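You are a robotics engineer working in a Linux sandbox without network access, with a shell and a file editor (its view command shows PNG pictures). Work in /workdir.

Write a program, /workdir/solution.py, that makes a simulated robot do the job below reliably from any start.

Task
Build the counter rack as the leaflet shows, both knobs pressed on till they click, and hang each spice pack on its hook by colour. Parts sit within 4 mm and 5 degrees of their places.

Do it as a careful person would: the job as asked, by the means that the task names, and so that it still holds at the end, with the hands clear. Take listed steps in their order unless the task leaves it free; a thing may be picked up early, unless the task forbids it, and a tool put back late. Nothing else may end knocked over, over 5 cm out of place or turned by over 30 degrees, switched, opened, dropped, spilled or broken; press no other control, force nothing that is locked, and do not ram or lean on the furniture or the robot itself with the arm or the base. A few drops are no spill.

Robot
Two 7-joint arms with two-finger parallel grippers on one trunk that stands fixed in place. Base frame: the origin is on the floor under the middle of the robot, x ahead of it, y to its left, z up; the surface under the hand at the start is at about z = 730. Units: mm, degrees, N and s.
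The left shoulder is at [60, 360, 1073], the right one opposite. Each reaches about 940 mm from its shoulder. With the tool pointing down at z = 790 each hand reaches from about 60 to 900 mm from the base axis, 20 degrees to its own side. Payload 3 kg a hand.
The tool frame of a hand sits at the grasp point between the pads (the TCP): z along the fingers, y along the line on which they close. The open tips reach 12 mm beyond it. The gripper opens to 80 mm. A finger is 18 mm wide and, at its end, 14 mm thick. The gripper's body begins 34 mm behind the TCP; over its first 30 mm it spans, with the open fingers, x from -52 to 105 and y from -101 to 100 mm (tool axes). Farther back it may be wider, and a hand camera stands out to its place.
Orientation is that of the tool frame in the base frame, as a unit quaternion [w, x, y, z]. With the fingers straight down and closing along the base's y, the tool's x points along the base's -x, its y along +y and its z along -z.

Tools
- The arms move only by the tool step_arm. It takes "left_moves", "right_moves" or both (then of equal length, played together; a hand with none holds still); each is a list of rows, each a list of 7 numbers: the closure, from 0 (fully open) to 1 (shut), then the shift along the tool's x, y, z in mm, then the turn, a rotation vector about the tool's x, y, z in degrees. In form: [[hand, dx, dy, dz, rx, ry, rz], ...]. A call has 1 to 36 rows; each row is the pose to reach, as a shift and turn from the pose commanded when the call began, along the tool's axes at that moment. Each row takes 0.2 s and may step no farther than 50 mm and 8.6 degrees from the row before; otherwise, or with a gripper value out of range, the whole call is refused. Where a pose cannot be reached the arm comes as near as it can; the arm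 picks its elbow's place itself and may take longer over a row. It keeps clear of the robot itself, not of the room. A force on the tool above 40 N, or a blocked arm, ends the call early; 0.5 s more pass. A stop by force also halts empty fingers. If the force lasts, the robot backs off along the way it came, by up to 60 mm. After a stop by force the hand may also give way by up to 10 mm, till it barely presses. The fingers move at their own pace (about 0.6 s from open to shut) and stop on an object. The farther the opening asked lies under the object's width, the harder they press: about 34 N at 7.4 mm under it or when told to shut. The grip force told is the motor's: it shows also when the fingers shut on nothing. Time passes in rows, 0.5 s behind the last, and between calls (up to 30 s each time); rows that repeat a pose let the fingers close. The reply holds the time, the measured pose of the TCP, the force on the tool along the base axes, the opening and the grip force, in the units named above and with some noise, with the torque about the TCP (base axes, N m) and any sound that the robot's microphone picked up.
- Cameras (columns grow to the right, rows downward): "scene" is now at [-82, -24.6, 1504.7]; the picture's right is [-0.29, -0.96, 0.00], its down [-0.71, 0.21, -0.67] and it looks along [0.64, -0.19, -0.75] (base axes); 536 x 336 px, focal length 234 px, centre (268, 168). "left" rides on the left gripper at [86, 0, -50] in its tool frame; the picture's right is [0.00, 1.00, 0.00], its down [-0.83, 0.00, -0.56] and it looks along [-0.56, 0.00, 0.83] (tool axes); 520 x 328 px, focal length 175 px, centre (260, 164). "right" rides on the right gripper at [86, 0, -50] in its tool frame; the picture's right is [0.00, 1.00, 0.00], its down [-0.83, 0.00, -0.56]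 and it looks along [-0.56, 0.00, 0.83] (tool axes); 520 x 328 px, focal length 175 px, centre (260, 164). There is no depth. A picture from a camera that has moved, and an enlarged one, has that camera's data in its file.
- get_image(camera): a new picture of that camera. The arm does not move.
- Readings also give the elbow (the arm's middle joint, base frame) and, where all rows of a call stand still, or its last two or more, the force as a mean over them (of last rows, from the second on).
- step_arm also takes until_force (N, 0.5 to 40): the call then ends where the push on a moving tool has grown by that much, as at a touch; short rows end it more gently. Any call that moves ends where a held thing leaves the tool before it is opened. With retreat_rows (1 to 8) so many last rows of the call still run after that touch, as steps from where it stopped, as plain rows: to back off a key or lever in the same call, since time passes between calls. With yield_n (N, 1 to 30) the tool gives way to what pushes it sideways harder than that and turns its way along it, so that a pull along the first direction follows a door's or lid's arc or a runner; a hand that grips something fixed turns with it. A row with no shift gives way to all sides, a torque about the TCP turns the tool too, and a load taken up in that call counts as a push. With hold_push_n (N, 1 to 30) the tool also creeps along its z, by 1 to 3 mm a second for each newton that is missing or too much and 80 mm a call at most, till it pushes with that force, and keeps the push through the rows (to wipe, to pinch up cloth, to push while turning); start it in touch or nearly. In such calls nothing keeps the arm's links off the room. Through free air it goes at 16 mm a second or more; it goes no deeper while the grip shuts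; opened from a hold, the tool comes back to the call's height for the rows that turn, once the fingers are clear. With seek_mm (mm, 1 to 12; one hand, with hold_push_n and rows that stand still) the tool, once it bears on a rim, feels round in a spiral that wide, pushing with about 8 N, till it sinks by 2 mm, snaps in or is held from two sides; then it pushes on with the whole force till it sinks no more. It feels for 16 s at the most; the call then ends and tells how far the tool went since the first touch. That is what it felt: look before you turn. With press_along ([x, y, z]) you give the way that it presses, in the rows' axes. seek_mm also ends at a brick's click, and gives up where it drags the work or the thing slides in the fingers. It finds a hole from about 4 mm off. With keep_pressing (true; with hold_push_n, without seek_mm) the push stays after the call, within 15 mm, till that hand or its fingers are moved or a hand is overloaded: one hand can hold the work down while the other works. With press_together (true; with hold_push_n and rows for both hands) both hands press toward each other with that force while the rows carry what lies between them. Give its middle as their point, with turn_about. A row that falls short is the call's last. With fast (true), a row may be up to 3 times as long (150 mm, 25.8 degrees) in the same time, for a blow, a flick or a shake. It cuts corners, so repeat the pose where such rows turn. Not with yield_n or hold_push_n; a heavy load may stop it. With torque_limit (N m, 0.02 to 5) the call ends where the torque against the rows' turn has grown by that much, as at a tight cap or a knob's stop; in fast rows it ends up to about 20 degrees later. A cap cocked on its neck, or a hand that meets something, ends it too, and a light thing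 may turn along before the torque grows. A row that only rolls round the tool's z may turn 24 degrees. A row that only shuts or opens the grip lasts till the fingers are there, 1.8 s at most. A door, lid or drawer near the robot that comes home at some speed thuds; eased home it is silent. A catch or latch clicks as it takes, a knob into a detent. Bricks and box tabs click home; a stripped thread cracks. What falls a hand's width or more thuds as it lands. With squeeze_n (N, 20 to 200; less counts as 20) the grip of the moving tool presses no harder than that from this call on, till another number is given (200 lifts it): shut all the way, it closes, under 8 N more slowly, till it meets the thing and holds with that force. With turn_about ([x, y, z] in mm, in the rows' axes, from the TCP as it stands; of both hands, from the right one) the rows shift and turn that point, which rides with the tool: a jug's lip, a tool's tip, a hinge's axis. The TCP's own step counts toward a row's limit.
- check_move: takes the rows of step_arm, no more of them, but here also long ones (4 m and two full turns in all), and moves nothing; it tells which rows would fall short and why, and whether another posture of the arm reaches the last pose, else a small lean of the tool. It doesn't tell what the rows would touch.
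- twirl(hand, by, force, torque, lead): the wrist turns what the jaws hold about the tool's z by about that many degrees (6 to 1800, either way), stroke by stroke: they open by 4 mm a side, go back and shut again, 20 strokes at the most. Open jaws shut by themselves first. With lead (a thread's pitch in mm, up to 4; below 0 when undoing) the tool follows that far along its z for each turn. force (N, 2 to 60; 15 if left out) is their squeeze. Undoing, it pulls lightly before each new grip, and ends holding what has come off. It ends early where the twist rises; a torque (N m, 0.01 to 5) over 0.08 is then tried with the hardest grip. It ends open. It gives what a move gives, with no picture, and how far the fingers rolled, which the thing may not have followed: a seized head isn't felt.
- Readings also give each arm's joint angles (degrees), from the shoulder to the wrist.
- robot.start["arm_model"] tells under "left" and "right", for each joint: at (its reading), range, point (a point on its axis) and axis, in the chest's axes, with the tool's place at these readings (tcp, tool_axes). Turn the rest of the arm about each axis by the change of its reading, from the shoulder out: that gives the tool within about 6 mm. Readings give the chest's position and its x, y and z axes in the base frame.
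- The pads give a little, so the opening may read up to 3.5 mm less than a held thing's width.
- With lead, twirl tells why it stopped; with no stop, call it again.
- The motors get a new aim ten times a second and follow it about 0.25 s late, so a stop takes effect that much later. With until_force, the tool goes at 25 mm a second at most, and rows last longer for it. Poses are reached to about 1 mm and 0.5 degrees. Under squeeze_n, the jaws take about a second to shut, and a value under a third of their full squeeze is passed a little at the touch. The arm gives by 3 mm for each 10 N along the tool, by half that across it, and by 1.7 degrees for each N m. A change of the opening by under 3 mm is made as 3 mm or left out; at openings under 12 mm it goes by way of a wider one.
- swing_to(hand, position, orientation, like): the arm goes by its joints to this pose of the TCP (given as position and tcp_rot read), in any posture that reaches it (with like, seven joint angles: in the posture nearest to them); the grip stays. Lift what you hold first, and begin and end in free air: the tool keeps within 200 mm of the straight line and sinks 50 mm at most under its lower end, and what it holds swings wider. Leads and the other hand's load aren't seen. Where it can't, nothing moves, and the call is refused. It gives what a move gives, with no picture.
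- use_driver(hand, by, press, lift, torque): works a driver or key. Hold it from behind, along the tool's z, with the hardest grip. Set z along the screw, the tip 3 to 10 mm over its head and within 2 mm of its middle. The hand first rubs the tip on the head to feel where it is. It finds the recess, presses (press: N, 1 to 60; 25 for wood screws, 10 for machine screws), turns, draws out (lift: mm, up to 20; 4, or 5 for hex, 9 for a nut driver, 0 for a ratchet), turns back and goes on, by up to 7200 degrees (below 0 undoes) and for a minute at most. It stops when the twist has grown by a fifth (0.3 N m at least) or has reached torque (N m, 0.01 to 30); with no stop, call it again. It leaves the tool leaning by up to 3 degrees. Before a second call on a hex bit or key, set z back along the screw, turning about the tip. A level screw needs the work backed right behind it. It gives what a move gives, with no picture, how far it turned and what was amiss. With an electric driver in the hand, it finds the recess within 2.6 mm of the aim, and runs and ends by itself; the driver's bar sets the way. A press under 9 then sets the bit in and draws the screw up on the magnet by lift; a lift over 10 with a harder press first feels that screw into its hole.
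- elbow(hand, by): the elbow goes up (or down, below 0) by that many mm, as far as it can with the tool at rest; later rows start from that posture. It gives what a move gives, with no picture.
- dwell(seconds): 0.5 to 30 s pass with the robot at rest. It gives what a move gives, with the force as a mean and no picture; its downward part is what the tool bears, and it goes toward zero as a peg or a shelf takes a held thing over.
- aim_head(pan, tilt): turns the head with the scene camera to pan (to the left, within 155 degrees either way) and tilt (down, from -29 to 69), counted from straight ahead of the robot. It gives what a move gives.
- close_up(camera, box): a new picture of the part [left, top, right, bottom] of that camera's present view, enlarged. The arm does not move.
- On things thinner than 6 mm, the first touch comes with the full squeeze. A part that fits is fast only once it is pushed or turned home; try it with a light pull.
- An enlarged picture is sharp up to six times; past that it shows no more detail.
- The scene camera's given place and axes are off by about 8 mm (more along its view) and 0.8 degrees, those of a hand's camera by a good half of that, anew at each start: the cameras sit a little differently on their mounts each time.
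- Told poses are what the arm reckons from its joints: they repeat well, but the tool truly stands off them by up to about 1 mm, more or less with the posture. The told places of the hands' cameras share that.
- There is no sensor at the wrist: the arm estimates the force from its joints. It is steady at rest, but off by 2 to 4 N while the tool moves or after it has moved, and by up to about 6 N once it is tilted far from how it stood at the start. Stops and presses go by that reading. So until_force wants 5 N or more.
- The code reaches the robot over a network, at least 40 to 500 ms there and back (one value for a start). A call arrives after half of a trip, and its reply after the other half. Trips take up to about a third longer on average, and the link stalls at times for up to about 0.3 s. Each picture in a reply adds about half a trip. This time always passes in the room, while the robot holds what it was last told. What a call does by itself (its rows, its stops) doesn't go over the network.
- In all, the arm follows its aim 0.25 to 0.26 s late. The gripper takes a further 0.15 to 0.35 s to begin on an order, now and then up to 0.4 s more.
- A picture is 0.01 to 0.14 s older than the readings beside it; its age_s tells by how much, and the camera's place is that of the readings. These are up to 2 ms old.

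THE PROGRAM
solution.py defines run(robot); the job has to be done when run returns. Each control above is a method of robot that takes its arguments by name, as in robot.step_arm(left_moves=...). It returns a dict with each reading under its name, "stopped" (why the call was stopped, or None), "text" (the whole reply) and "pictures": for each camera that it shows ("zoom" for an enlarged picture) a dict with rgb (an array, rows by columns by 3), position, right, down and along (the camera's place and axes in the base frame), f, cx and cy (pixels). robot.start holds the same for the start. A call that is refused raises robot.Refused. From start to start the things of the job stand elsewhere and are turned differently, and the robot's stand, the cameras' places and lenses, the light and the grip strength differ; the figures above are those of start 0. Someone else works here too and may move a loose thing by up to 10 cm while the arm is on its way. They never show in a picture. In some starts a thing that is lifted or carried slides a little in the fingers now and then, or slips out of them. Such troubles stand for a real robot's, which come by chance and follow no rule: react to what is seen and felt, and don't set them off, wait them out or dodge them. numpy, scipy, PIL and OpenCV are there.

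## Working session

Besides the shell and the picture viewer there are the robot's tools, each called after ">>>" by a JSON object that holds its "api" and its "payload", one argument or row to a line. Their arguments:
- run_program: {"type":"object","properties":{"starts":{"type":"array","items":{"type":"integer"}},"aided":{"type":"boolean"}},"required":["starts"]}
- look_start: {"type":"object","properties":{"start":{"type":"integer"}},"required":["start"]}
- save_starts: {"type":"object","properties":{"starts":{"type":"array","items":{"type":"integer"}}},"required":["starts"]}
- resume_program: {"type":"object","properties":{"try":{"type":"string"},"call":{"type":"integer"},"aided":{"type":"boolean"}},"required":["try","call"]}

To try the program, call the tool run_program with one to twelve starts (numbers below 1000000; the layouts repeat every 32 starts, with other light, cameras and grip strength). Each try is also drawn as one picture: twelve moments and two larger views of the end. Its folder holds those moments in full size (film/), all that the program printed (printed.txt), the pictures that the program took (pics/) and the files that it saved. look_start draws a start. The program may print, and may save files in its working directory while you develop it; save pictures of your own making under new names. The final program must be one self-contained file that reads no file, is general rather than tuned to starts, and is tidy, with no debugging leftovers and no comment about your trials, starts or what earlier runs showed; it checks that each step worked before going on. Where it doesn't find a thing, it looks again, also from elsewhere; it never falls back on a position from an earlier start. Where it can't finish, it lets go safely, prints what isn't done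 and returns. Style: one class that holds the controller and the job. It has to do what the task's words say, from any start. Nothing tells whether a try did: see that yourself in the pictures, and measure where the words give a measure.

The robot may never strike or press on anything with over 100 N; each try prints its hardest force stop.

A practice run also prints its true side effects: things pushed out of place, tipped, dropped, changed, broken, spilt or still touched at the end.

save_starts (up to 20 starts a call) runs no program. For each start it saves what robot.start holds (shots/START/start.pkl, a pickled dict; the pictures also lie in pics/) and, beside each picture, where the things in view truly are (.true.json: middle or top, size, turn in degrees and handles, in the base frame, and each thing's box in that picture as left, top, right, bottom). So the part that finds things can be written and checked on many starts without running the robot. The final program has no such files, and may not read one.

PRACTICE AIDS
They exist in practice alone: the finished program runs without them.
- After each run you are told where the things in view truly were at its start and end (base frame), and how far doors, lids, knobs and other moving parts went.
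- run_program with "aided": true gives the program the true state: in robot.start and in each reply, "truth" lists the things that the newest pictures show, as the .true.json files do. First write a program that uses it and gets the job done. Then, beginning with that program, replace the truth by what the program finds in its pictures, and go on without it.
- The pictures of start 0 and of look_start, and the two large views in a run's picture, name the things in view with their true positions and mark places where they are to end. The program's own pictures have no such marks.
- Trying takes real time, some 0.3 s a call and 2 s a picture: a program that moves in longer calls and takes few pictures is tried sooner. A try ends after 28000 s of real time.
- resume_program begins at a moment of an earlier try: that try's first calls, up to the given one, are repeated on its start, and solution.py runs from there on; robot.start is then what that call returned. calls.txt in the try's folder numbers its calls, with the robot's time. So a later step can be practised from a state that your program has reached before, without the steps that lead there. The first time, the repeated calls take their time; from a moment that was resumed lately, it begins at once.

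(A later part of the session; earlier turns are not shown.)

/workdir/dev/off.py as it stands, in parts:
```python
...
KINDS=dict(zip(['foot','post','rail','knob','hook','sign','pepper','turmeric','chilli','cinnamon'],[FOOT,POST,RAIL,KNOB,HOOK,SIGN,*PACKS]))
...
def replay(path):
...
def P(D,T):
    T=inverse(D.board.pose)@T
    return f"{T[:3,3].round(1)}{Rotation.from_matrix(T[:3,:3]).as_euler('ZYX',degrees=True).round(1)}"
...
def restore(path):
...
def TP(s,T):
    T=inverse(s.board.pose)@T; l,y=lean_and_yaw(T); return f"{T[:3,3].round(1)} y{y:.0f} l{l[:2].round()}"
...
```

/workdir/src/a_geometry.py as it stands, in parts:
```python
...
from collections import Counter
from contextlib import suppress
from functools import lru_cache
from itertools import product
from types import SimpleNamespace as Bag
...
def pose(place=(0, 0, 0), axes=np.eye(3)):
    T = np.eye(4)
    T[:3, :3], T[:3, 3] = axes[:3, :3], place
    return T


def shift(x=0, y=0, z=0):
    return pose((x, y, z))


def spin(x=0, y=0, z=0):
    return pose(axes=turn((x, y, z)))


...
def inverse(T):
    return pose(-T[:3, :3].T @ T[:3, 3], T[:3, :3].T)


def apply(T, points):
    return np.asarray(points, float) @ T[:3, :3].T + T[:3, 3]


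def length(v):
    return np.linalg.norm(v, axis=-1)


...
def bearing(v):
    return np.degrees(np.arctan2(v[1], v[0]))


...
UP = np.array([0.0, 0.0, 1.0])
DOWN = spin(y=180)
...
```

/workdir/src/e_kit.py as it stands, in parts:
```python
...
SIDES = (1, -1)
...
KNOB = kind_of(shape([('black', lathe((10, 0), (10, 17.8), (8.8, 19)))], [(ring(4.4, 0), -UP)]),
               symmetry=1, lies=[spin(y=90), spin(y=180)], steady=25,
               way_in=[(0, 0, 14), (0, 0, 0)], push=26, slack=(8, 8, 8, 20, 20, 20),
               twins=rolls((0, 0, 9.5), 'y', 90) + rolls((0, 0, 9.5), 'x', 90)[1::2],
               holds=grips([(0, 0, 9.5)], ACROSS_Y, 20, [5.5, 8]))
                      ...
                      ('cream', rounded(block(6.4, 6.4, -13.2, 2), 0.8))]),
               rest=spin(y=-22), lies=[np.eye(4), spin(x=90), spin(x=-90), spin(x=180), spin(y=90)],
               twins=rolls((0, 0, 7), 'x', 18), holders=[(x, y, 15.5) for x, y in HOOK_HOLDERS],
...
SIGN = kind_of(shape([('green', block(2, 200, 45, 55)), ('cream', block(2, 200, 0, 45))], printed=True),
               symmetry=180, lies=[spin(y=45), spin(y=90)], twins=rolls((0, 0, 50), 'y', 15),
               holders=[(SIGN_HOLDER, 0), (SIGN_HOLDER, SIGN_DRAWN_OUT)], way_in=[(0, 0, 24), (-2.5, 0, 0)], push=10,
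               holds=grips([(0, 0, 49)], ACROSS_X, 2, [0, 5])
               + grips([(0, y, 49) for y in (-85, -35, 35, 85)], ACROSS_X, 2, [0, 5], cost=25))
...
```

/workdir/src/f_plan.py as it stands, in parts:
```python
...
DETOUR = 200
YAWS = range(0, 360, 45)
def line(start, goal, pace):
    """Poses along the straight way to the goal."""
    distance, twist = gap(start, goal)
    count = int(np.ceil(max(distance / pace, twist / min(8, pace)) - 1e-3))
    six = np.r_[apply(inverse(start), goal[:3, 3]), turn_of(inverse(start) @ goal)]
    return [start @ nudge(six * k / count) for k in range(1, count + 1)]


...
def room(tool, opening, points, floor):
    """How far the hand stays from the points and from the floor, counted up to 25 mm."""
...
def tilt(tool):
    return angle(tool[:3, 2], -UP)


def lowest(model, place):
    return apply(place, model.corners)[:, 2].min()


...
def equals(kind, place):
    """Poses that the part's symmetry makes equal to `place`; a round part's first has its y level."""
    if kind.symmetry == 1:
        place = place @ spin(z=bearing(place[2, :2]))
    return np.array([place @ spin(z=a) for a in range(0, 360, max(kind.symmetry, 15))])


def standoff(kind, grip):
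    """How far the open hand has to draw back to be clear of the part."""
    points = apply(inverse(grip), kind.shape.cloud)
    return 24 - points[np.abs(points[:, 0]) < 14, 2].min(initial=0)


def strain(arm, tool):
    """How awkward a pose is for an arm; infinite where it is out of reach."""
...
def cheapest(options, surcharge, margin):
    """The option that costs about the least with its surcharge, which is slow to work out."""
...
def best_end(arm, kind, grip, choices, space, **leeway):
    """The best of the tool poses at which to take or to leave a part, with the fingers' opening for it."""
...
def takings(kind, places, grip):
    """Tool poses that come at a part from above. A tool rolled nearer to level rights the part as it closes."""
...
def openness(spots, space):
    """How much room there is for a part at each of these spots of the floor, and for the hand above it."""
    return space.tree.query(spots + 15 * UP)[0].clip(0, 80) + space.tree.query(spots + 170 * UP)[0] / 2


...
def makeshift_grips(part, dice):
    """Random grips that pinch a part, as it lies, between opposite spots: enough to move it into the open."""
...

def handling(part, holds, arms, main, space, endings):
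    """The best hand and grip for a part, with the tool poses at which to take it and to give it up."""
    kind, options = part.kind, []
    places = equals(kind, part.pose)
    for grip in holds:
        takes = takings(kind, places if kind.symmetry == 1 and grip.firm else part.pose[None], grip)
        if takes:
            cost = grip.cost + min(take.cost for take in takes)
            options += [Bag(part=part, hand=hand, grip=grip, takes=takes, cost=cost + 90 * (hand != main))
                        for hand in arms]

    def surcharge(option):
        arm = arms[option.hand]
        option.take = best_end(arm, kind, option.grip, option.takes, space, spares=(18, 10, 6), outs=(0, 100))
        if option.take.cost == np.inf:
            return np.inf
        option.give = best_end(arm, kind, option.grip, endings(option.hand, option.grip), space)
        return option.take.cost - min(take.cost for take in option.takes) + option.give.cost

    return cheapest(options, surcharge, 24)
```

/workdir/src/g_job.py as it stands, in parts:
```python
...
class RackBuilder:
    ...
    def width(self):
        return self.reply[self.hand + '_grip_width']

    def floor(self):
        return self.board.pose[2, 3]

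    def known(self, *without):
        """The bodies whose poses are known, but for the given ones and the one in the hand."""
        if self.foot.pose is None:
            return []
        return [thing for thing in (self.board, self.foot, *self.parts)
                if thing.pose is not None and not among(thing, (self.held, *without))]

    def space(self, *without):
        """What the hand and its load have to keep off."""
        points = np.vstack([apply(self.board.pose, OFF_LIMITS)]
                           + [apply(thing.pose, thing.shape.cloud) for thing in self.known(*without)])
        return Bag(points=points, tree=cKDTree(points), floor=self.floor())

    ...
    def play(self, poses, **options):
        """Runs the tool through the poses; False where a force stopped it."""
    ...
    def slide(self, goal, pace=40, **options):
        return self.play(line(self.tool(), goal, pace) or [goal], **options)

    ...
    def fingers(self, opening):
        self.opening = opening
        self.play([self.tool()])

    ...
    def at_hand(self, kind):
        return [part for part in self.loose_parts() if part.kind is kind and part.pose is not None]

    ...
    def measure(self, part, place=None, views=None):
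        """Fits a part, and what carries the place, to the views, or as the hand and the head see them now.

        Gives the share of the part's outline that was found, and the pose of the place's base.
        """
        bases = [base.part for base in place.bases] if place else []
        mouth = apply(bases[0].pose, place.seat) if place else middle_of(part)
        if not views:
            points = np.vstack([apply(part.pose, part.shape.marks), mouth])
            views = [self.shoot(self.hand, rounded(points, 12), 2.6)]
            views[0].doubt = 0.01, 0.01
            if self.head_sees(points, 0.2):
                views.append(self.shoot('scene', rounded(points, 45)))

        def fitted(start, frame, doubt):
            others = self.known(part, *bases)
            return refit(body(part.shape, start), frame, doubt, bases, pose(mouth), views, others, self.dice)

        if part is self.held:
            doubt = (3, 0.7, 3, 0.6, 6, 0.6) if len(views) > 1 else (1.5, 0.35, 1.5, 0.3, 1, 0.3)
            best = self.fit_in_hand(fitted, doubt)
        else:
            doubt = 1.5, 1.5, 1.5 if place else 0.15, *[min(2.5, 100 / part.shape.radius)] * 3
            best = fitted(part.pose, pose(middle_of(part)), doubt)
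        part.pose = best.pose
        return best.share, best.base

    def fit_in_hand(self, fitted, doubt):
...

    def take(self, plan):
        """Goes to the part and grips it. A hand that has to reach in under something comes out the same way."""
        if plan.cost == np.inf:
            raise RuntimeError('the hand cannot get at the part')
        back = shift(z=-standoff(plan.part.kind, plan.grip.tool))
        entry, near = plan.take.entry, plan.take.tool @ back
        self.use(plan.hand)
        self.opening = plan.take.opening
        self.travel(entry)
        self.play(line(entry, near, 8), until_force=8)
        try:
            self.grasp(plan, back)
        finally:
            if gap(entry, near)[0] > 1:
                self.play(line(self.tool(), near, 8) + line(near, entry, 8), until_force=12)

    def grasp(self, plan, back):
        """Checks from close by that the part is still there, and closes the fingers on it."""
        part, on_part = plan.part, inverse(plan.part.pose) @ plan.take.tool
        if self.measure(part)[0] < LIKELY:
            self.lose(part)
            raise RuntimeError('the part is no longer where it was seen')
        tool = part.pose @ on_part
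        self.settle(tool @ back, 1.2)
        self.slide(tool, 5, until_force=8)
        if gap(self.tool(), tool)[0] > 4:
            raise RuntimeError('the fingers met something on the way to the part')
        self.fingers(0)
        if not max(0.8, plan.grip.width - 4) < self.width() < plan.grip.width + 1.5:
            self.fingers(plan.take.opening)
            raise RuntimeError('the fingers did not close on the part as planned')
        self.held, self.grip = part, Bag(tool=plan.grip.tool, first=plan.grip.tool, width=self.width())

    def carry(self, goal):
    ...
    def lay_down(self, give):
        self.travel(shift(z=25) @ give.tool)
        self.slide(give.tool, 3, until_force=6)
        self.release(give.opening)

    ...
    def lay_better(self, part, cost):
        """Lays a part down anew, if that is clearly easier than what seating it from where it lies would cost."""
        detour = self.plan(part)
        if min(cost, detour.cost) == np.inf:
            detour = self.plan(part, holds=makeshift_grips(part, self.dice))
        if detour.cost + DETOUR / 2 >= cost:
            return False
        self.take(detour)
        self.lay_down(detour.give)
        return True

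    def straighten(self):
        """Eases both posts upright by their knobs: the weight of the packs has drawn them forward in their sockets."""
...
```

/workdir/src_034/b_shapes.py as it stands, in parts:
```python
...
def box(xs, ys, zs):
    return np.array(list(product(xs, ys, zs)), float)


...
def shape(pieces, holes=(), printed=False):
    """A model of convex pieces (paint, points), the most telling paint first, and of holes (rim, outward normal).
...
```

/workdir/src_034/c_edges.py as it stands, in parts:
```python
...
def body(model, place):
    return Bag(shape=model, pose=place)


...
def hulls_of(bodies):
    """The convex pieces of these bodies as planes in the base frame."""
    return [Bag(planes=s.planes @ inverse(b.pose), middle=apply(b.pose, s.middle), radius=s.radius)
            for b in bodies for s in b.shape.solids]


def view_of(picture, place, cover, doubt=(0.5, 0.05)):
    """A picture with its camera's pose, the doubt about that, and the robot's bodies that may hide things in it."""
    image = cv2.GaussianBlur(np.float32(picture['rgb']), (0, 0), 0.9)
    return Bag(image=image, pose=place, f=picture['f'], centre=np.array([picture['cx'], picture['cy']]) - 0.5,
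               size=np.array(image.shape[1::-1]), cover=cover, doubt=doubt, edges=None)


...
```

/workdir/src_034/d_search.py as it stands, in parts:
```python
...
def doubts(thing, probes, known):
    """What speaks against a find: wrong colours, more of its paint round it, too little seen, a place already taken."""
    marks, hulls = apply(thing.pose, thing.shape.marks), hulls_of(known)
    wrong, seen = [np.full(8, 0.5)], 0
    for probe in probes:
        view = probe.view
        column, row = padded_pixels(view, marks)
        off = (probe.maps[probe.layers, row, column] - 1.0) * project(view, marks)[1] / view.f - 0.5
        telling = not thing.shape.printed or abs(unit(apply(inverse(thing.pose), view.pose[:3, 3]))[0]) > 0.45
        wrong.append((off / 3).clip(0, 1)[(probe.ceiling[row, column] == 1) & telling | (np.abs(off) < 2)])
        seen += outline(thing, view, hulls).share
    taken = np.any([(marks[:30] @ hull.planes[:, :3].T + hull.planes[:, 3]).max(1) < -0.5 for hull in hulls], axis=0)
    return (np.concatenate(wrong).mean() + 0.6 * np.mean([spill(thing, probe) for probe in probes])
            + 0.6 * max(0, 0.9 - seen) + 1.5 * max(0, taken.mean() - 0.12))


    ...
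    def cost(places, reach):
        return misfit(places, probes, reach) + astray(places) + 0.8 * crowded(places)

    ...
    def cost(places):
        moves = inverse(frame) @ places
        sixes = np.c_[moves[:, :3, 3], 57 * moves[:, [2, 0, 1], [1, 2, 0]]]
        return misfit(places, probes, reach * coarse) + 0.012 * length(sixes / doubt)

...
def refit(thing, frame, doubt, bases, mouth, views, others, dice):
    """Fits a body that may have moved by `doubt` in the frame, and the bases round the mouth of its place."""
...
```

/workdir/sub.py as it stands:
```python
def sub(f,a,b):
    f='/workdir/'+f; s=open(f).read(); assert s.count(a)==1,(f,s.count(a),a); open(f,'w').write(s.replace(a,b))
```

```bash
cd /workdir && cat > /tmp/e4.py <<'EOF'
from sub import sub
sub('src/e_kit.py', "rest=spin(y=-22), ", "rest=spin(y=-22), steady=3, ")
sub('src/f_plan.py', '''def handling(part, holds''', '''def raking(part, arms, space, known, dice):
    """The best of some random strokes by which a fingertip slides a part that no grip fits toward the open."""
    board, hulls, cloud = known[0].pose, hulls_of(known), apply(part.pose, part.shape.cloud)
    heavy = cloud.mean(0) * [1, 1, 0] + cloud[:, 2].min() * UP
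    beset, options = Bag(points=np.vstack([space.points, cloud]), floor=space.floor), []
    for heading, stretch in product(range(0, 360, 15), (30, 60, 100)):
        way = apply(board @ spin(z=heading), (1, 0, 0)) - board[:3, 3]
        gain = np.diff(openness(heavy + np.outer((0, stretch), way), space))[0]
        swept = np.vstack([cloud[::4] + 2 * UP + run * way for run in range(10, stretch + 10, 5)])
        if (gain < 5 or apply(inverse(board), heavy + stretch * way)[0] < -180
                or any((swept @ hull.planes[:, :3].T + hull.planes[:, 3]).max(1).min() < 0 for hull in hulls)):
            continue
        for _ in range(60):
            opening, side = dice.choice((0, 80)), dice.choice(SIDES)
            lean = spin(*dice.uniform(-45, 45, 2)) @ spin(z=bearing(way) + 90 * dice.integers(4)) @ DOWN
            tip = apply(lean, box((-9, 9), (side * 40, side * 54) if opening else (-14, 14), [12]))
            tool = pose(heavy - tip.mean(0) * [1, 1, 0] + (2.5 - tip[:, 2].min()) * UP, lean)
            run_up = next(run for run in range(15, 999, 5) if room(pose(-run * way) @ tool, opening, cloud, 0) > 3)
            start, end = pose(-run_up * way) @ tool, pose((stretch + 5 - run_up) * way) @ tool
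            if min(room(step, opening, space.points, space.floor) for step in line(start, end, 15)) > 1:
                grip = Bag(tool=inverse(part.pose) @ start, width=opening)
                options += [Bag(part=part, hand=hand, grip=grip, start=start, end=end, cost=tilt(tool) - 3 * gain)
                            for hand in arms]

    def surcharge(option):
        option.take = best_end(arms[option.hand], part.kind, option.grip, [Bag(tool=option.start, cost=0)], beset,
                               spares=[0], outs=(0, 100))
        return option.take.cost + strain(arms[option.hand], option.end)

    return cheapest(options, surcharge, 24)


def handling(part, holds''')
EOF
PYTHONPATH=. python /tmp/e4.py; cat src/b_shapes.py | sed -n 1,84p; cat > dev/t36.py <<'EOF'
from off import *
s=restore('../runs/034_start203/state_224.pkl'); part=s.at_hand(KNOB)[0]; print(P(s,part.pose))
def rk(s,part):
    sp=s.space(part); sp.floor=min(sp.floor,lowest(part.shape,part.pose)+1)
    return raking(part,s.arms,sp,s.known(part),s.dice)
for k in range(3):
    t=time.time(); p=rk(s,part); print(p.cost,time.time()-t)
    if p.cost<np.inf: print(p.hand,TP(s,p.start),TP(s,p.end),p.take.opening,p.take.cost)
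EOF
cd dev && PYTHONWARNINGS=ignore python t36.py
```

```text
# ---------------------------------------------------------------- solid models

def box(xs, ys, zs):
    return np.array(list(product(xs, ys, zs)), float)


def block(depth, width, bottom, top, x=0, y=0):
    return box((x - depth / 2, x + depth / 2), (y - width / 2, y + width / 2), (bottom, top))


def ring(radius, z, x=0, y=0, corners=28):
    a = (np.arange(corners) + 0.5) * 2 * np.pi / corners
    return np.c_[x + radius * np.cos(a), y + radius * np.sin(a), np.full(corners, float(z))]


def lathe(*profile, x=0, y=0):
    return np.vstack([ring(radius, z, x, y) for radius, z in profile])


def rounded(points, radius):
    ways = box(*[(-1, 0, 1)] * 3)
    return (points[:, None] + radius * unit(ways)).reshape(-1, 3)


def solid(paint, points):
    """A convex piece of one colour: its planes, its edges with the two planes at each, and surface points."""
    hull = ConvexHull(points)
    planes, face = np.unique(hull.equations.round(4) + 0.0, axis=0, return_inverse=True)
    face = face.ravel()
    triangle, corner = np.nonzero(face[:, None] < face[hull.neighbors])
    ends = hull.simplices[triangle[:, None], (corner[:, None] + [1, 2]) % 3]
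    corners = points[hull.vertices]
    middle = (corners.min(0) + corners.max(0)) / 2
    return Bag(paint=paint, planes=planes, corners=corners, middle=middle, radius=length(corners - middle).max(),
               triangles=points[hull.simplices], edges=points[ends],
               faces=planes[np.c_[face[triangle], face[hull.neighbors[triangle, corner]]]])


def skin(piece, spacing=4):
    """Points all over the surface of a convex piece."""
    points = [piece.corners]
    for a, b, c in piece.triangles:
        steps = np.linspace(0, 1, int(length([b - a, c - a, c - b]).max() / spacing) + 2)
        s, t, _ = box(steps, steps, [0]).T
        points.append((a + np.outer(s, b - a) + np.outer(t, c - a))[s + t < 1.001])
    points = np.vstack(points)
    return points[np.unique(np.round(points / spacing), axis=0, return_index=True)[1]]


def spread_over(points, count):
    """The indices of so many points that lie far from each other."""
    chosen, distance = [], length(points - points.mean(0))
    for _ in range(count):
        chosen.append(distance.argmax())
        distance = length(points[:, None] - points[chosen]).min(1)
    return chosen


def shape(pieces, holes=(), printed=False):
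    """A model of convex pieces (paint, points), the most telling paint first, and of holes (rim, outward normal).

    A printed model's paints fade where its faces are seen at a glancing angle.
    """
    solids = [solid(*piece) for piece in pieces]
    edges, faces = [s.edges for s in solids], [s.faces for s in solids]
    sharp = [(s.faces[:, 0, :3] * s.faces[:, 1, :3]).sum(1) < 0.5 for s in solids]
    for rim, normal in holes:
        edges.append(np.stack([rim, np.roll(rim, 1, 0)], 1))
        faces.append(np.tile(np.r_[normal, -rim[0] @ normal], (len(rim), 2, 1)))
        sharp.append(np.ones(len(rim), bool))
    skins = [skin(s) for s in solids]
    cloud = np.vstack(skins)
    paints = np.repeat([s.paint for s in solids], [len(s) for s in skins])
    main = np.count_nonzero(paints == paints[0])
    marks = spread_over(cloud[:main], 30)
    if main < len(cloud):
        marks += [main + k for k in spread_over(cloud[main:], 14)]
    corners = np.vstack([s.corners for s in solids])
    middle = (corners.min(0) + corners.max(0)) / 2
    return Bag(solids=solids, edges=np.vstack(edges), faces=np.vstack(faces), sharp=np.concatenate(sharp),
               cloud=cloud, marks=cloud[marks], paints=paints[marks], corners=corners, middle=middle,
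               radius=length(corners - middle).max(), printed=printed)


[ -88.8 -198.9   -1.4][-57.6  -0.1  -0.2]
inf 35.914066553115845
inf 39.442028284072876
inf 21.6028094291687
```

```bash
cd /workdir && python - <<'EOF'
import re
s=open('src/f_plan.py').read()
a=s.index('def raking'); b=s.index('def handling')
new='''def escapes(part, space, known):
    """The level directions in which a part can slide toward the open, each with its best stretch and the gain."""
    board, hulls, cloud = known[0].pose, hulls_of(known), apply(part.pose, part.shape.cloud[::2]) + 2 * UP
    spot = np.r_[cloud.mean(0)[:2], space.floor]
    for heading in range(0, 360, 15):
        way, runs = (board @ spin(z=heading))[:3, 0], [0]
        while runs[-1] < 90 and apply(inverse(board), spot + runs[-1] * way)[0] > -170:
            if sunk(cloud + (runs[-1] + 15) * way, hulls).mean() > sunk(cloud, hulls).mean():
                break
            runs.append(runs[-1] + 10)
        gains = openness(spot + np.outer(runs, way), space) - openness(spot, space) - np.array(runs) / 10
        if gains.max() > 3:
            yield way, runs[gains.argmax()], gains.max()


def raking(part, arms, space, known, dice):
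    """The best of some random strokes by which a fingertip slides a part out of a spot where no grip fits."""
    cloud, options = apply(part.pose, part.shape.cloud), []
    beset = Bag(points=np.vstack([space.points, cloud]), floor=space.floor)
    for (way, stretch, gain), _ in product(escapes(part, space, known), range(300)):
        opening, across = ((0, (-14, 14)), (80, (40, 54)), (80, (-54, -40)))[dice.integers(3)]
        lean = spin(*dice.uniform(-45, 45, 2)) @ spin(z=bearing(way) + 90 * dice.integers(4)) @ DOWN
        tip = apply(lean, box((-9, 9), across, [12]))
        tool = pose([*(cloud.mean(0) - tip.mean(0))[:2], cloud[:, 2].min() + 3 - tip[:, 2].min()], lean)
        if room(tool, opening, space.points, space.floor) > 1:
            while room(tool, opening, cloud, -np.inf) < 3:
                tool = pose(-3 * way) @ tool
            grip = Bag(tool=inverse(part.pose) @ tool, width=opening)
            options += [Bag(part=part, hand=hand, grip=grip, cost=tilt(tool) - 2 * gain,
                            stroke=[tool, *line(tool, pose(stretch * way) @ tool, 10)]) for hand in arms]

    def surcharge(option):
        arm, start = arms[option.hand], Bag(tool=option.stroke[0], cost=0)
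        if any(room(tool, option.grip.width, space.points, space.floor) < 1 for tool in option.stroke):
            return np.inf
        option.take = best_end(arm, part.kind, option.grip, [start], beset, spares=[0], outs=(0, 100))
        return option.take.cost + strain(arm, option.stroke[-1])

    return cheapest(options, surcharge, 60)


'''
open('src/f_plan.py','w').write(s[:a]+new+s[b:])
from sub import sub
sub('src/d_search.py','''    taken = np.any([(marks[:30] @ hull.planes[:, :3].T + hull.planes[:, 3]).max(1) < -0.5 for hull in hulls], axis=0)
''','')
sub('src/d_search.py','taken.mean() - 0.12','sunk(marks[:30], hulls).mean() - 0.12')
sub('src/c_edges.py','''def view_of(''','''def sunk(points, hulls):
    """Which of the points lie inside one of the hulls."""
    inside = np.zeros(len(points), bool)
    for hull in hulls:
        near = length(points - hull.middle) < hull.radius
        inside[near] |= (points[near] @ hull.planes[:, :3].T + hull.planes[:, 3]).max(1) < -0.5
    return inside


def view_of(''')
EOF
cd dev; sed -i 's/TP(s,p.start),TP(s,p.end)/TP(s,p.stroke[0]),TP(s,p.stroke[-1])/' t36.py; PYTHONWARNINGS=ignore python t36.py
```

```text
[ -88.8 -198.9   -1.4][-57.6  -0.1  -0.2]Traceback (most recent call last):
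  File "/workdir/dev/t36.py", line 7, in <module>
    t=time.time(); p=rk(s,part); print(p.cost,time.time()-t)
                     ~~^^^^^^^^
  File "/workdir/dev/t36.py", line 5, in rk
    return raking(part,s.arms,sp,s.known(part),s.dice)
  File "/workdir/src/f_plan.py", line 296, in raking
    for (way, stretch, gain), _ in product(escapes(part, space, known), range(300)):
                                   ~~~~~~~^^^^^^^^^^^^^^^^^^^^^^^^^^^^^^^^^^^^^^^^^
  File "/workdir/src/f_plan.py", line 287, in escapes
    gains = openness(spot + np.outer(runs, way), space) - openness(spot, space) - np.array(runs) / 10
                                                          ~~~~~~~~^^^^^^^^^^^^^
  File "/workdir/src/f_plan.py", line 201, in openness
    return space.tree.query(spots + 15 * UP)[0].clip(0, 80) + space.tree.query(spots + 170 * UP)[0] / 2
           ^^^^^^^^^^^^^^^^^^^^^^^^^^^^^^^^^^^^^^^^^
AttributeError: 'float' object has no attribute 'clip'
```

```bash
cd /workdir && python - <<'EOF'
from sub import sub
sub('src/f_plan.py',"openness(spot, space) - np.array","openness(spot[None], space) - np.array")
EOF
cd dev; cat >> t36.py <<'EOF'
for w,r,g in escapes(part,s.space(part),s.known(part)): print(round(bearing(w)),r,round(g))
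EOF
PYTHONWARNINGS=ignore python t36.py
```

```text
[ -88.8 -198.9   -1.4][-57.6  -0.1  -0.2]
inf 18.67084765434265
inf 17.475683212280273
inf 18.00991702079773
0 50 23
15 40 20
30 30 14
45 20 16
60 20 19
75 60 22
90 80 42
105 90 65
120 70 72
135 80 82
150 90 90
165 90 89
-180 90 87
```

```bash
cd /workdir/dev; cat > t37.py <<'EOF'
from off import *
s=restore('../runs/034_start203/state_224.pkl'); part=s.at_hand(KNOB)[0]; print(P(s,part.pose), s.arms['right'].points[0], s.arms['left'].points[0], part.pose[:3,3])
space=s.space(part); space.floor=min(space.floor,lowest(part.shape,part.pose)+1); dice=s.dice
cloud=apply(part.pose, part.shape.cloud); beset = Bag(points=np.vstack([space.points, cloud]), floor=space.floor); C=Counter()
for (way, stretch, gain), _ in product(escapes(part, space, s.known(part)), range(300)):
    opening, across = ((0, (-14, 14)), (80, (40, 54)), (80, (-54, -40)))[dice.integers(3)]
    lean = spin(*dice.uniform(-45, 45, 2)) @ spin(z=bearing(way) + 90 * dice.integers(4)) @ DOWN
    tip = apply(lean, box((-9, 9), across, [12]))
    tool = pose([*(cloud.mean(0) - tip.mean(0))[:2], cloud[:, 2].min() + 3 - tip[:, 2].min()], lean)
    if room(tool, opening, space.points, space.floor) > 1:
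        C['a']+=1
        while room(tool, opening, cloud, -np.inf) < 3: tool = pose(-3 * way) @ tool
        st=[tool, *line(tool, pose(stretch * way) @ tool, 10)]
        r=[room(t, opening, space.points, space.floor) for t in st]
        if r[0]>1: print(round(bearing(way)),opening,TP(s,tool),np.round(r),[round(min(999,strain(a,tool))) for a in s.arms.values()])
print(C)
EOF
PYTHONWARNINGS=ignore python t37.py | tail -40
```

```text
[ -88.8 -198.9   -1.4][-57.6  -0.1  -0.2] [  60.  -359.9 1073. ] [  60.   360.1 1073. ] [ 459.49 -428.95  738.89]
0 80 [-156.6 -190.6   26.5] y-90 l[-29.  12.] [ 2.  2.  2.  1. -2. -6.] [999, 16]
15 80 [-158.2 -209.3   20.9] y105 l[-33.  -4.] [ 2. -0.  1. -1. -6.] [24, 999]
15 80 [-157.6 -209.9   22.3] y-75 l[-29.  -1.] [ 2. -0.  1.  1. -2.] [999, 20]
30 80 [-154.7 -226.5   16.5] y120 l[-41. -23.] [2. 0. 2. 1.] [42, 999]
Counter({'a': 12})
```

```bash
cd /workdir && python - <<'EOF'
s=open('src/f_plan.py').read()
a=s.index('def raking'); b=s.index('    def surcharge(option):\n        arm, start')
new='''def fingertips(dice):
    """Random tool poses, with their openings, that have a fingertip just above the origin and all else higher."""
    for yaw, (opening, across), _ in product(YAWS[::2], ((0, (-15, 15)), (80, (40, 55)), (80, (-55, -40))), range(90)):
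        lean = spin(z=yaw) @ spin(y=dice.uniform(-50, 50)) @ spin(x=dice.normal(0, 15)) @ DOWN
        tip = apply(lean, box((-9, 9), across, [12]))
        tool = pose([*-tip.mean(0)[:2], 3 - tip[:, 2].min()], lean)
        if room(tool, opening, tip[:0], 0) > 2:
            yield tool, opening


def raking(part, arms, space, known, dice):
    """The best of some random strokes by which a fingertip slides a part out of a spot where no grip fits."""
    cloud, options = apply(part.pose, part.shape.cloud), []
    beset = Bag(points=np.vstack([space.points, cloud]), floor=space.floor)
    for (way, stretch, gain), (tip, opening) in product(escapes(part, space, known), fingertips(dice)):
        tool = shift(*cloud.mean(0)[:2], cloud[:, 2].min()) @ spin(z=bearing(way)) @ tip
        if all(room(tool, opening, space.points[::step], space.floor) > 1 for step in (37, 1)):
            while room(tool, opening, cloud, -np.inf) < 3:
                tool = pose(-3 * way) @ tool
            grip = Bag(tool=inverse(part.pose) @ tool, width=opening)
            options += [Bag(part=part, hand=hand, grip=grip, cost=tilt(tool) - 2 * gain,
                            stroke=[tool, *line(tool, pose(stretch * way) @ tool, 10)]) for hand in arms]

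'''
open('src/f_plan.py','w').write(s[:a]+new+s[b:])
EOF
cd dev; PYTHONWARNINGS=ignore python t36.py | head -7
```

```text
[ -88.8 -198.9   -1.4][-57.6  -0.1  -0.2]
-38.965375294339026 2.7337779998779297
right [-115.3 -192.4   16.4] y90 l[-32.  -0.] [-205.3 -192.4   16.4] y90 l[-32.  -0.] 80 71.56146711836729
inf 2.6610379219055176
inf 2.2469594478607178
0 50 23
15 40 20
```

```bash
cd /workdir && python - <<'EOF'
from sub import sub
sub('src/f_plan.py',"""    for yaw, (opening, across), _ in product(YAWS[::2], ((0, (-15, 15)), (80, (40, 55)), (80, (-55, -40))), range(90)):
""","""    for yaw, (opening, across) in product(YAWS[::2], 300 * [(0, (-15, 15)), (80, (40, 55)), (80, (-55, -40))]):
""")
sub('src/f_plan.py',"""        tool = pose([*-tip.mean(0)[:2], 3 - tip[:, 2].min()], lean)
""","""        tool = shift(y=dice.uniform(-4, 4)) @ pose([*-tip.mean(0)[:2], 3 - tip[:, 2].min()], lean)
""")
EOF
cd dev; cat > t38.py <<'EOF'
from off import *
s=restore(f'../runs/{sys.argv[1]}.pkl'); kind=KINDS[sys.argv[2]]; T1=time.time()+float(sys.argv[3]); x0,x1,y0,y1=map(float,sys.argv[4:8])
p=s.at_hand(kind)[0]; rng=np.random.default_rng(5); p.tries=1
LIES=dict(hook=[spin(y=-22),spin(y=-22),spin(x=90),spin(x=-90),spin(y=-3)@spin(x=180)],knob=[np.eye(4),spin(y=90),spin(y=180)],post=[spin(y=90)],rail=[spin(y=a) for a in (0,90,-90,180)]).get(sys.argv[2],[spin(y=90)])
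res=Counter(); H=hulls_of(s.known(p)); sp=s.space(p)
def takeable(holds):
    space=Bag(points=sp.points,floor=sp.floor); places=equals(kind,p.pose)
    for grip in rng.permutation(holds):
        tk=takings(kind, places if kind.symmetry == 1 and grip.firm else p.pose[None], grip)
        if any(best_end(arm,kind,grip,tk,space,spares=(6,),outs=(0,100)).cost<np.inf for arm in s.arms.values()): return True
while time.time()<T1:
    k=rng.integers(len(LIES)); T=s.board.pose@shift(rng.uniform(x0,x1),rng.uniform(y0,y1))@spin(z=rng.uniform(0,360))@LIES[k]@pose(-kind.shape.middle)
    for h in (0,3,16):
        T=shift(z=h+s.floor()-lowest(kind.shape,T))@T
        if not sunk(apply(T,kind.shape.cloud),H).any(): break
    else: continue
    x,y,_=apply(inverse(s.board.pose)@T,kind.shape.cloud.mean(0))
    if h==16 and (abs(x)>52 or abs(y)>160): continue
    p.pose=T; t=time.time(); r=''
    for n in range(4):
        if takeable(kind.grips): r+='grip'; break
        if takeable(makeshift_grips(p,s.dice)): r+='make'; break
        a=raking(p,s.arms,sp,s.known(p),s.dice)
        if a.cost==np.inf: r+='NONE'; break
        r+='rake '; p.pose=a.stroke[-1]@inverse(a.stroke[0])@p.pose
    res[r]+=1
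    if r!='grip': print(r,k,P(s,T),P(s,p.pose)[:22],round(time.time()-t),flush=True)
print(res)
EOF
export PYTHONWARNINGS=ignore; python t36.py | head -7; (python t38.py 034_start203/state_224 knob 420 -130 130 -380 300 > /tmp/k.txt &  python t38.py 034_start209/state_276 hook 420 -130 130 -260 350 > /tmp/h.txt; wait); cat /tmp/k.txt /tmp/h.txt
```

```text
[ -88.8 -198.9   -1.4][-57.6  -0.1  -0.2]
-42.772989943512414 14.17366099357605
right [-115.4 -190.    16.3] y90 l[-37.  -0.] [-205.4 -190.    16.3] y90 l[-37.  -0.] 80 65.07998232089926
inf 15.764795064926147
-40.37978365134353 14.533948421478271
right [-115.4 -188.7   16.2] y90 l[-42.  -1.] [-205.4 -188.7   16.2] y90 l[-42.  -1.] 80 65.25732882305329
0 50 23
NONE 2 [ 80.1 -29.6  19. ][-77.1   0.  180. ] [ 80.1 -29.6  19. ][-7 23
NONE 1 [20.3 -0.  25.9][101.4  90.    0. ] [20.3 -0.  25.9][101.4 16
NONE 0 [ 127.1 -142.5    0. ][-59.2   0.    0. ] [ 127.1 -142.5    0. ] 8
NONE 0 [14.4  8.  16. ][-5.6  0.   0. ] [14.4  8.  16. ][-5.6  24
make 1 [-117.3 -185.7   10. ][-58.5  90.    0. ] [-117.3 -185.7   10. ] 2
make 2 [ 40.1 283.2  19. ][-112.1    0.  -180. ] [ 40.1 283.2  19. ][-1 5
make 1 [-35.1 181.6  12.9][-66.8  90.    0. ] [-35.1 181.6  12.9][-6 2
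make 0 [ 30.8 -15.8  16. ][-93.2   0.    0. ] [ 30.8 -15.8  16. ][-9 9
NONE 2 [ 37.9 119.   35. ][131.3   0.  180. ] [ 37.9 119.   35. ][13 21
make 1 [  44.8 -288.    10. ][-67.6  90.    0. ] [  44.8 -288.    10. ] 1
rake grip 0 [  5.  110.8  16. ][7.5 0.  0. ] [-18.3 197.8  16. ][7. 30
NONE 0 [  40.4 -253.6    0.1][-125.    0.    0.] [  40.4 -253.6    0.1] 14
NONE 1 [ -21.8 -319.5   10. ][-139.1   90.     0. ] [ -21.8 -319.5   10. ] 13
make 2 [   5.1 -131.9   35. ][-175.    0. -180.] [   5.1 -131.9   35. ] 7
make 1 [-126.    70.9    9.9][-97.  90.   0.] [-126.    70.9    9.9] 1
NONE 0 [ -16.3 -281.3    0. ][116.2   0.    0. ] [ -16.3 -281.3    0. ] 16
make 1 [-130.  -220.1   10. ][73.6 90.   0. ] [-130.  -220.1   10. ] 1
NONE 1 [ -11.8 -194.8   10. ][-177.7   90.     0. ] [ -11.8 -194.8   10. ] 16
NONE 1 [ -56.3 -282.4   10. ][164.2  90.    0. ] [ -56.3 -282.4   10. ] 14
NONE 2 [31.9 23.7 35. ][-163.5    0.  -180. ] [31.9 23.7 35. ][-163. 20
NONE 1 [ -29.9 -233.4   10. ][149.8  90.    0. ] [ -29.9 -233.4   10. ] 13
NONE 0 [37.4  3.5 16. ][-21.9   0.    0. ] [37.4  3.5 16. ][-21.9 13
make 1 [ -9.1 257.4   9.9][ 8.1 90.   0. ] [ -9.1 257.4   9.9][ 8 1
NONE 2 [  68.7 -124.5   19. ][ 27.5   0.  180. ] [  68.7 -124.5   19. ] 12
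make 2 [26.5 65.8 35. ][162.8   0.  180. ] [26.5 65.8 35. ][162.8 4
NONE 2 [ -31.3 -248.    19. ][-91.2   0.  180. ] [ -31.3 -248.    19. ] 13
rake NONE 2 [ 94.2 146.5  19. ][  4.7   0.  180. ] [ 99.4 127.2  19. ][   27
NONE 1 [ -20.1 -273.6   10. ][-156.5   90.     0. ] [ -20.1 -273.6   10. ] 7
make 2 [10.4 45.9 35. ][ 57.7   0.  180. ] [10.4 45.9 35. ][ 57.7 4
NONE 2 [ 34.6 -28.1  35. ][127.   0. 180.] [ 34.6 -28.1  35. ][12 20
NONE 0 [ -34.9 -200.9    0. ][164.9   0.    0. ] [ -34.9 -200.9    0. ] 17
make 1 [-15.6  61.9  25.9][86.5 90.   0. ] [-15.6  61.9  25.9][86 1
NONE 2 [   0.8 -152.2   35. ][-130.2    0.  -180. ] [   0.8 -152.2   35. ] 22
NONE 0 [112.4  41.3   0. ][54.5  0.   0. ] [112.4  41.3   0. ][54 17
Counter({'grip': 24, 'NONE': 20, 'make': 12, 'rake grip': 1, 'rake NONE': 1})
NONE 3 [75.2 78.   8. ][102.9  -0.  -90. ] [75.2 78.   8. ][102.9 17
make 3 [-40.  125.6  24. ][171.4   0.  -90. ] [-40.  125.6  24. ][17 1
rake make 4 [  4.3 -25.4  31.3][136.5  -3.  180. ] [-15.7   9.2  31.3][13 29
NONE 2 [ 23.2 -46.2  24. ][-117.9   -0.    90. ] [ 23.2 -46.2  24. ][-1 12
rake make 1 [101.6 152.7  14.2][-155.  -22.    0.] [104.2 143.   14.2][-1 6
NONE 3 [38.9 61.5 24. ][129.6  -0.  -90. ] [38.9 61.5 24. ][129.6 9
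NONE 0 [  38.4 -109.8   30.2][141.2 -22.   -0. ] [  38.4 -109.8   30.2] 14
rake rake make 3 [ 23.2 211.2   8. ][130.5  -0.  -90. ] [ 35.4 223.4   8. ][13 34
NONE 0 [ 21.8 -20.8  30.2][-115.8  -22.     0. ] [ 21.8 -20.8  30.2][-1 13
make 0 [117.3 173.9  14.2][ 87.3 -22.    0. ] [117.3 173.9  14.2][ 8 3
NONE 3 [  72.8 -258.5    8. ][-174.1    0.   -90. ] [  72.8 -258.5    8. ] 17
NONE 1 [ 29.9 -30.4  30.2][  9.3 -22.    0. ] [ 29.9 -30.4  30.2][   18
make 3 [106.2 164.8   8. ][ -0.3   0.  -90. ] [106.2 164.8   8. ][ - 3
NONE 2 [   4.2 -188.2    8. ][178.1   0.   90. ] [   4.2 -188.2    8. ] 8
NONE 3 [123.1 -77.    8. ][-64.7  -0.  -90. ] [123.1 -77.    8. ][-6 14
NONE 3 [ 49. -25.  24.][-66.1  -0.  -90. ] [ 49. -25.  24.][-66.1 15
make 2 [-69.6 112.7   8. ][11.6 -0.  90. ] [-69.6 112.7   8. ][11 2
make 0 [102.9 199.7  14.2][140.9 -22.   -0. ] [102.9 199.7  14.2][14 1
rake grip 4 [ -29.6 -133.4   31.3][ 68.8  -3.  180. ] [-119.6 -133.4   31.3] 21
rake NONE 3 [ 98.2 142.2   8. ][105.4  -0.  -90. ] [106.8 137.2   8. ][10 13
rake grip 3 [-18.   76.2  24. ][136.6  -0.  -90. ] [-104.9   99.5   24. ] 19
make 2 [-52.6  45.5  24. ][174.7   0.   90. ] [-52.6  45.5  24. ][17 1
NONE 4 [83.8 64.5 15.3][ 80.5  -3.  180. ] [83.8 64.5 15.3][ 80.5 9
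NONE 3 [ 41.1 -54.7  24. ][-75.7  -0.  -90. ] [ 41.1 -54.7  24. ][-7 15
make 2 [-32.7 -93.   24. ][12.7 -0.  90. ] [-32.7 -93.   24. ][12 1
rake rake NONE 3 [109.7 182.    8. ][ 47.4   0.  -90. ] [119.3 149.4   8. ][ 4 41
make 2 [-143.3 -177.2    8. ][151.5   0.   90. ] [-143.3 -177.2    8. ] 0
NONE 2 [75.1 25.   8. ][109.6   0.   90. ] [75.1 25.   8. ][109.6 17
make 4 [ -42.5 -141.7   31.3][ -2.  -3. 180.] [ -42.5 -141.7   31.3] 2
NONE 4 [ 11.6 -64.   31.3][-115.6   -3.  -180. ] [ 11.6 -64.   31.3][-1 12
NONE 4 [133.5 111.1  15.3][-54.  -3. 180.] [133.5 111.1  15.3][-5 5
rake grip 1 [ 120.1 -176.4   14.2][ 95. -22.  -0.] [ 120.1 -266.4   14.2] 10
NONE 4 [103.3 134.2  15.3][-121.2   -3.   180. ] [103.3 134.2  15.3][-1 7
NONE 4 [96.2 85.6 15.3][ 48.3  -3.  180. ] [96.2 85.6 15.3][ 48.3 12
NONE 2 [110.3  91.1   8. ][112.6   0.   90. ] [110.3  91.1   8. ][11 14
Counter({'grip': 37, 'NONE': 18, 'make': 9, 'rake grip': 3, 'rake make': 2, 'rake rake make': 1, 'rake NONE': 1, 'rake rake NONE': 1})
```

```bash
cd /workdir && python - <<'EOF'
from sub import sub
s=open('src/f_plan.py').read()
a=s.index('def escapes'); b=s.index('def handling')
new='''

def escapes(part, space, known):
    """The level directions in which a part can slide toward the open, each with the room won after every 10 mm."""
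    board, hulls, cloud = known[0].pose, hulls_of(known), apply(part.pose, part.shape.cloud[::2]) + 2 * UP
    spot = np.r_[cloud.mean(0)[:2], space.floor]
    for heading in range(0, 360, 15):
        way, runs = (board @ spin(z=heading))[:3, 0], [0]
        while (runs[-1] < 70 and apply(inverse(board), spot + runs[-1] * way)[0] > -170
               and sunk(cloud + (runs[-1] + 15) * way, hulls).mean() <= sunk(cloud, hulls).mean()):
            runs.append(runs[-1] + 10)
        gains = openness(spot + np.outer(runs, way), space) - openness(spot[None], space) - np.array(runs) / 10
        if gains.max() > 5:
            yield way, gains


def fingertips(dice):
    """Random tool poses, with their openings, that have a fingertip just above the origin and all else higher."""
    for yaw, (opening, across) in product(YAWS[::2], 300 * [(0, (-15, 15)), (80, (40, 55)), (80, (-55, -40))]):
        lean = spin(z=yaw) @ spin(y=dice.uniform(-55, 55)) @ spin(x=dice.normal(0, 12)) @ DOWN
        tip = apply(lean, box((-9, 9), across, [12]))
        tool = shift(y=dice.uniform(-5, 5)) @ pose([*-tip.mean(0)[:2], 3 - tip[:, 2].min()], lean)
        if room(tool, opening, tip[:0], 0) > 1:
            yield tool, opening


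def raking(part, arms, space, known, dice):
    """The best of some random strokes by which a fingertip slides a part out of a spot where no grip fits."""
    cloud, options = apply(part.pose, part.shape.cloud), []
    beset = Bag(points=np.vstack([space.points, cloud]), floor=space.floor)
    for (way, gains), (tip, opening) in product(escapes(part, space, known), fingertips(dice)):
        tool = shift(*cloud.mean(0)[:2], max(cloud[:, 2].min(), space.floor)) @ spin(z=bearing(way)) @ tip
        if all(room(tool, opening, space.points[::step], space.floor) > 1 for step in (37, 1)):
            while room(tool, opening, cloud, -np.inf) < 2:
                tool = pose(-2 * way) @ tool
            grip = Bag(tool=inverse(part.pose) @ tool, width=opening)
            options += [Bag(part=part, hand=hand, grip=grip, way=way, gains=gains, cost=tilt(tool) - 2 * gains.max())
                        for hand in arms]

    def surcharge(option):
        arm, start = arms[option.hand], Bag(tool=part.pose @ option.grip.tool, cost=0)
        stroke = list(takewhile(lambda tool: room(tool, option.grip.width, space.points, space.floor) > 1,
                                (pose(10 * k * option.way) @ start.tool for k in range(len(option.gains)))))
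        gains = option.gains[:len(stroke)]
        if gains.max(initial=0) < 5:
            return np.inf
        option.end = stroke[gains.argmax()]
        option.take = best_end(arm, part.kind, option.grip, [start], beset, spares=[0], outs=(0, 100))
        return option.take.cost + strain(arm, option.end) + 2 * (option.gains.max() - gains.max())

    return cheapest(options, surcharge, 60)
'''
s=s[:a]+s[b:]
s=s.rstrip('\n')+'\n'+new+'\n\n'
open('src/f_plan.py','w').write(s)
sub('src/a_geometry.py','from itertools import product','from itertools import product, takewhile')

sub('src/g_job.py','''    def take(self, plan):
        """Goes to the part and grips it. A hand that has to reach in under something comes out the same way."""
''','''    @contextmanager
    def reaching(self, plan):
        """Brings the fingers to a part. A hand that has to reach in under something comes out the same way."""
''')
sub('src/g_job.py','''            self.grasp(plan, back)
        finally:''','''            self.close_in(plan, back)
            yield
        finally:''')
sub('src/g_job.py','''    def grasp(self, plan, back):
        """Checks from close by that the part is still there, and closes the fingers on it."""''','''    def close_in(self, plan, back):
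        """Checks from close by that the part is still there, and goes the last stretch to it."""''')
sub('src/g_job.py','''        self.fingers(0)
        if not max(0.8, plan.grip.width - 4) < self.width() < plan.grip.width + 1.5:
            self.fingers(plan.take.opening)
            raise RuntimeError('the fingers did not close on the part as planned')
        self.held, self.grip = part, Bag(tool=plan.grip.tool, first=plan.grip.tool, width=self.width())
''','''
    def take(self, plan):
        with self.reaching(plan):
            self.fingers(0)
            if not max(0.8, plan.grip.width - 4) < self.width() < plan.grip.width + 1.5:
                self.fingers(plan.take.opening)
                raise RuntimeError('the fingers did not close on the part as planned')
            self.held, self.grip = plan.part, Bag(tool=plan.grip.tool, first=plan.grip.tool, width=self.width())

    def rake(self, part):
        plan = raking(part, self.arms, self.space(part), self.known(part), self.dice)
        with self.reaching(plan):
            start, move = self.tool(), plan.end @ inverse(plan.take.tool)
            self.slide(move @ start, 2, until_force=8)
            part.pose = pose(self.tool()[:3, 3] - start[:3, 3]) @ part.pose
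            self.play(line(self.tool(), start, 5), until_force=8)
            self.slide(start @ shift(z=-standoff(part.kind, plan.grip.tool)), 12)
''')
sub('src/g_job.py','''        if detour.cost + DETOUR / 2 >= cost:
            return False
        self.take(detour)
        self.lay_down(detour.give)
        return True
''','''        if min(cost, detour.cost) == np.inf:
            self.rake(part)
        elif detour.cost + DETOUR / 2 < cost:
            self.take(detour)
            self.lay_down(detour.give)
        else:
            return False
        return True
''')
sub('src/g_job.py','''"""Lays a part down anew, if that is clearly easier than what seating it from where it lies would cost."""''','''"""Moves a part into the open, if that is clearly easier than seating it from where it lies."""''')
sub('src/a_geometry.py','from contextlib import suppress','from contextlib import contextmanager, suppress')
# C
sub('src/g_job.py','''        part.pose = best.pose
        return best.share, best.base
''','''        if part.kind is SIGN:
            # Its long edges fit just as well when it has slid along them.
            slid = fitted(best.pose, best.pose @ pose(part.shape.middle), (0.5, 15, 0.5, 0.2, 0.5, 0.2))
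            best = slid if slid.share > best.share + 0.02 else best
        part.pose = best.pose
        return best.share, best.base
''')
EOF
awk 'length>120' src/*.py; cd dev; sed -i 's/TP(s,p.stroke\[0\]),TP(s,p.stroke\[-1\])/TP(s,p.take.tool),TP(s,p.end)/; /escapes/d; s/; sp.floor=.*//' t36.py; export PYTHONWARNINGS=ignore; python t36.py & 
cat > t39.py <<'EOF'
from off import *
import re
dice=np.random.default_rng(1)
for d in sys.argv[1:]:
    L=open(f'../runs/{d}/log.txt').read(); L=L[L.index('===== sign'):]
    for n in re.findall(r'measure (d\d+)',L):
        D=replay(f'../runs/{d}/{n}.pkl')
        if D.bodies[0].name!='sign': continue
        bases=D.bodies[1:1+D.nb]; others=D.bodies[1+D.nb:]
        mouth=pose(apply(bases[0].pose,(9,0,0))) if bases else None
        out=[]
        for y0 in (0,14,-25):
            st=D.result@shift(y=y0); F=st@pose(SIGN.shape.middle)
            a=refit(body(SIGN.shape,st),F,(1.5,1.5,1.5,1,1,1),bases,mouth,D.views,others,dice)
            b=refit(body(SIGN.shape,a.pose),a.pose@pose(SIGN.shape.middle),(0.5,15,0.5,.2,.5,.2),bases,mouth,D.views,others,dice)
            out.append(f'{a.share:.2f} {(inverse(D.result)@a.pose)[1,3]:5.1f} -> {b.share:.2f} {(inverse(D.result)@b.pose)[1,3]:5.1f}')
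        print(d[-3:],n,len(D.views),'held' if D.held else 'free',' | '.join(out),flush=True)
EOF
python t39.py 034_start201 034_start210 034_start204 034_start207 034_start211; wait
```

```text
201 d074 2 free 0.85   0.3 -> 0.86   0.2 | 0.71  14.7 -> 0.85  -0.0 | 0.79 -25.3 -> 0.77 -22.3
201 d083 2 free 0.63  -1.1 -> 0.69  35.8 | 0.77  11.5 -> 0.76  12.9 | 0.71 -25.1 -> 0.71 -16.3
201 d084 2 held 0.82   0.5 -> 0.89  15.1 | 0.88  15.3 -> 0.87  15.3 | 0.77 -26.8 -> 0.77 -27.1
201 d085 2 held 0.82   0.3 -> 0.89  14.7 | 0.89  15.6 -> 0.89  15.0 | 0.81 -23.9 -> 0.80 -18.5
201 d086 2 free 0.71  -0.1 -> 0.79  14.9 | 0.81  15.0 -> 0.81  14.9 | 0.65 -26.4 -> 0.82  14.9
201 d087 4 free 0.76  -0.6 -> 0.84  14.8 | 0.83  14.3 -> 0.84  14.5 | 0.70 -24.1 -> 0.73 -15.8
201 d094 4 free 0.70  -0.1 -> 0.86  15.6 | 0.89  15.5 -> 0.89  15.5 | 0.61 -26.9 -> 0.89  15.5
210 d080 2 free 0.84   0.1 -> 0.85   0.9 | 0.83  13.6 -> 0.82  13.0 | 0.76 -25.3 -> 0.77 -25.1
210 d081 2 held 0.87   0.0 -> 0.87  -0.1 | 0.79  16.1 -> 0.87  -0.1 | 0.82 -25.3 -> 0.85 -15.3
210 d082 2 held 0.84  -0.0 -> 0.84  -0.1 | 0.77  15.0 -> 0.84  -0.1 | 0.83 -23.9 -> 0.85 -15.4
210 d083 2 free 0.85   0.1 -> 0.86   0.3 | 0.78  14.8 -> 0.84   0.4 | 0.79 -24.9 -> 0.81 -17.8
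[ -88.8 -198.9   -1.4][-57.6  -0.1  -0.2]
-6.171329026193916 11.475776672363281
right [-116.4 -187.6   17.6] y90 l[-38.  -1.] [-186.4 -187.6   17.6] y90 l[-38.  -1.] 80 54.14286246659217
-5.896214016479419 10.945899486541748
right [-116.5 -187.6   17.4] y90 l[-33.  -1.] [-186.5 -187.6   17.4] y90 l[-33.  -1.] 80 57.49465122977107
-5.09845116342639 8.491802215576172
right [-116.3 -190.5   17.9] y90 l[-35.  -0.] [-186.3 -190.5   17.9] y90 l[-35.  -0.] 80 57.95899013959864
210 d084 4 free 0.92   0.0 -> 0.92  -0.0 | 0.77  14.5 -> 0.92  -0.0 | 0.74 -26.3 -> 0.91   0.0
210 d091 4 free 0.91   0.0 -> 0.91   0.0 | 0.73  13.8 -> 0.92  -0.1 | 0.67 -25.8 -> 0.92   0.0
204 d077 2 free 0.76   1.2 -> 0.76   1.3 | 0.71  16.8 -> 0.71  17.6 | 0.70 -25.6 -> 0.72 -27.1
204 d078 2 held 0.88  -0.2 -> 0.88  -0.2 | 0.77  13.2 -> 0.88   0.0 | 0.74 -27.2 -> 0.90  -0.1
204 d079 2 held 0.88  -0.1 -> 0.88   0.1 | 0.76  13.1 -> 0.88  -0.1 | 0.70 -24.1 -> 0.88  -0.0
204 d080 2 free 0.86  -0.1 -> 0.87  -0.2 | 0.72  14.1 -> 0.86  -0.3 | 0.70 -28.9 -> 0.86  -0.5
204 d087 4 free 0.86   0.0 -> 0.85  -0.0 | 0.66  15.6 -> 0.85  -0.0 | 0.69 -28.3 -> 0.86  -0.0
207 d079 2 free 0.85  -0.2 -> 0.85  -0.1 | 0.76  10.6 -> 0.84   1.5 | 0.78 -25.4 -> 0.79 -24.3
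207 d080 2 held 0.89   0.1 -> 0.89  -0.0 | 0.78  13.0 -> 0.89   0.1 | 0.79 -25.7 -> 0.89  -0.1
207 d081 2 held 0.85  -0.1 -> 0.85   0.1 | 0.76  13.7 -> 0.85   0.1 | 0.75 -26.2 -> 0.85  -0.2
207 d082 2 free 0.84   0.1 -> 0.84   0.1 | 0.77  15.1 -> 0.84  -0.0 | 0.76 -25.1 -> 0.85  -0.2
207 d089 4 free 0.84   0.0 -> 0.84   0.1 | 0.68  14.7 -> 0.82   0.1 | 0.57 -25.1 -> 0.83   0.0
211 d076 2 free 0.90   0.4 -> 0.90  -0.7 | 0.76  13.7 -> 0.90   0.4 | 0.77 -24.4 -> 0.77 -23.3
211 d077 2 held 0.84  -0.2 -> 0.84  -0.6 | 0.73  14.1 -> 0.84  -0.6 | 0.76 -27.2 -> 0.84  -0.6
211 d078 2 held 0.91  -0.0 -> 0.91  -0.6 | 0.78  14.7 -> 0.91  -0.6 | 0.81 -24.1 -> 0.91  -0.3
211 d079 2 free 0.82  -0.1 -> 0.83  -0.2 | 0.71  14.7 -> 0.82  -0.2 | 0.76 -28.0 -> 0.84   1.0
211 d086 4 free 0.92  -0.0 -> 0.91   0.0 | 0.70  15.0 -> 0.92   0.0 | 0.66 -26.9 -> 0.91   0.0
```

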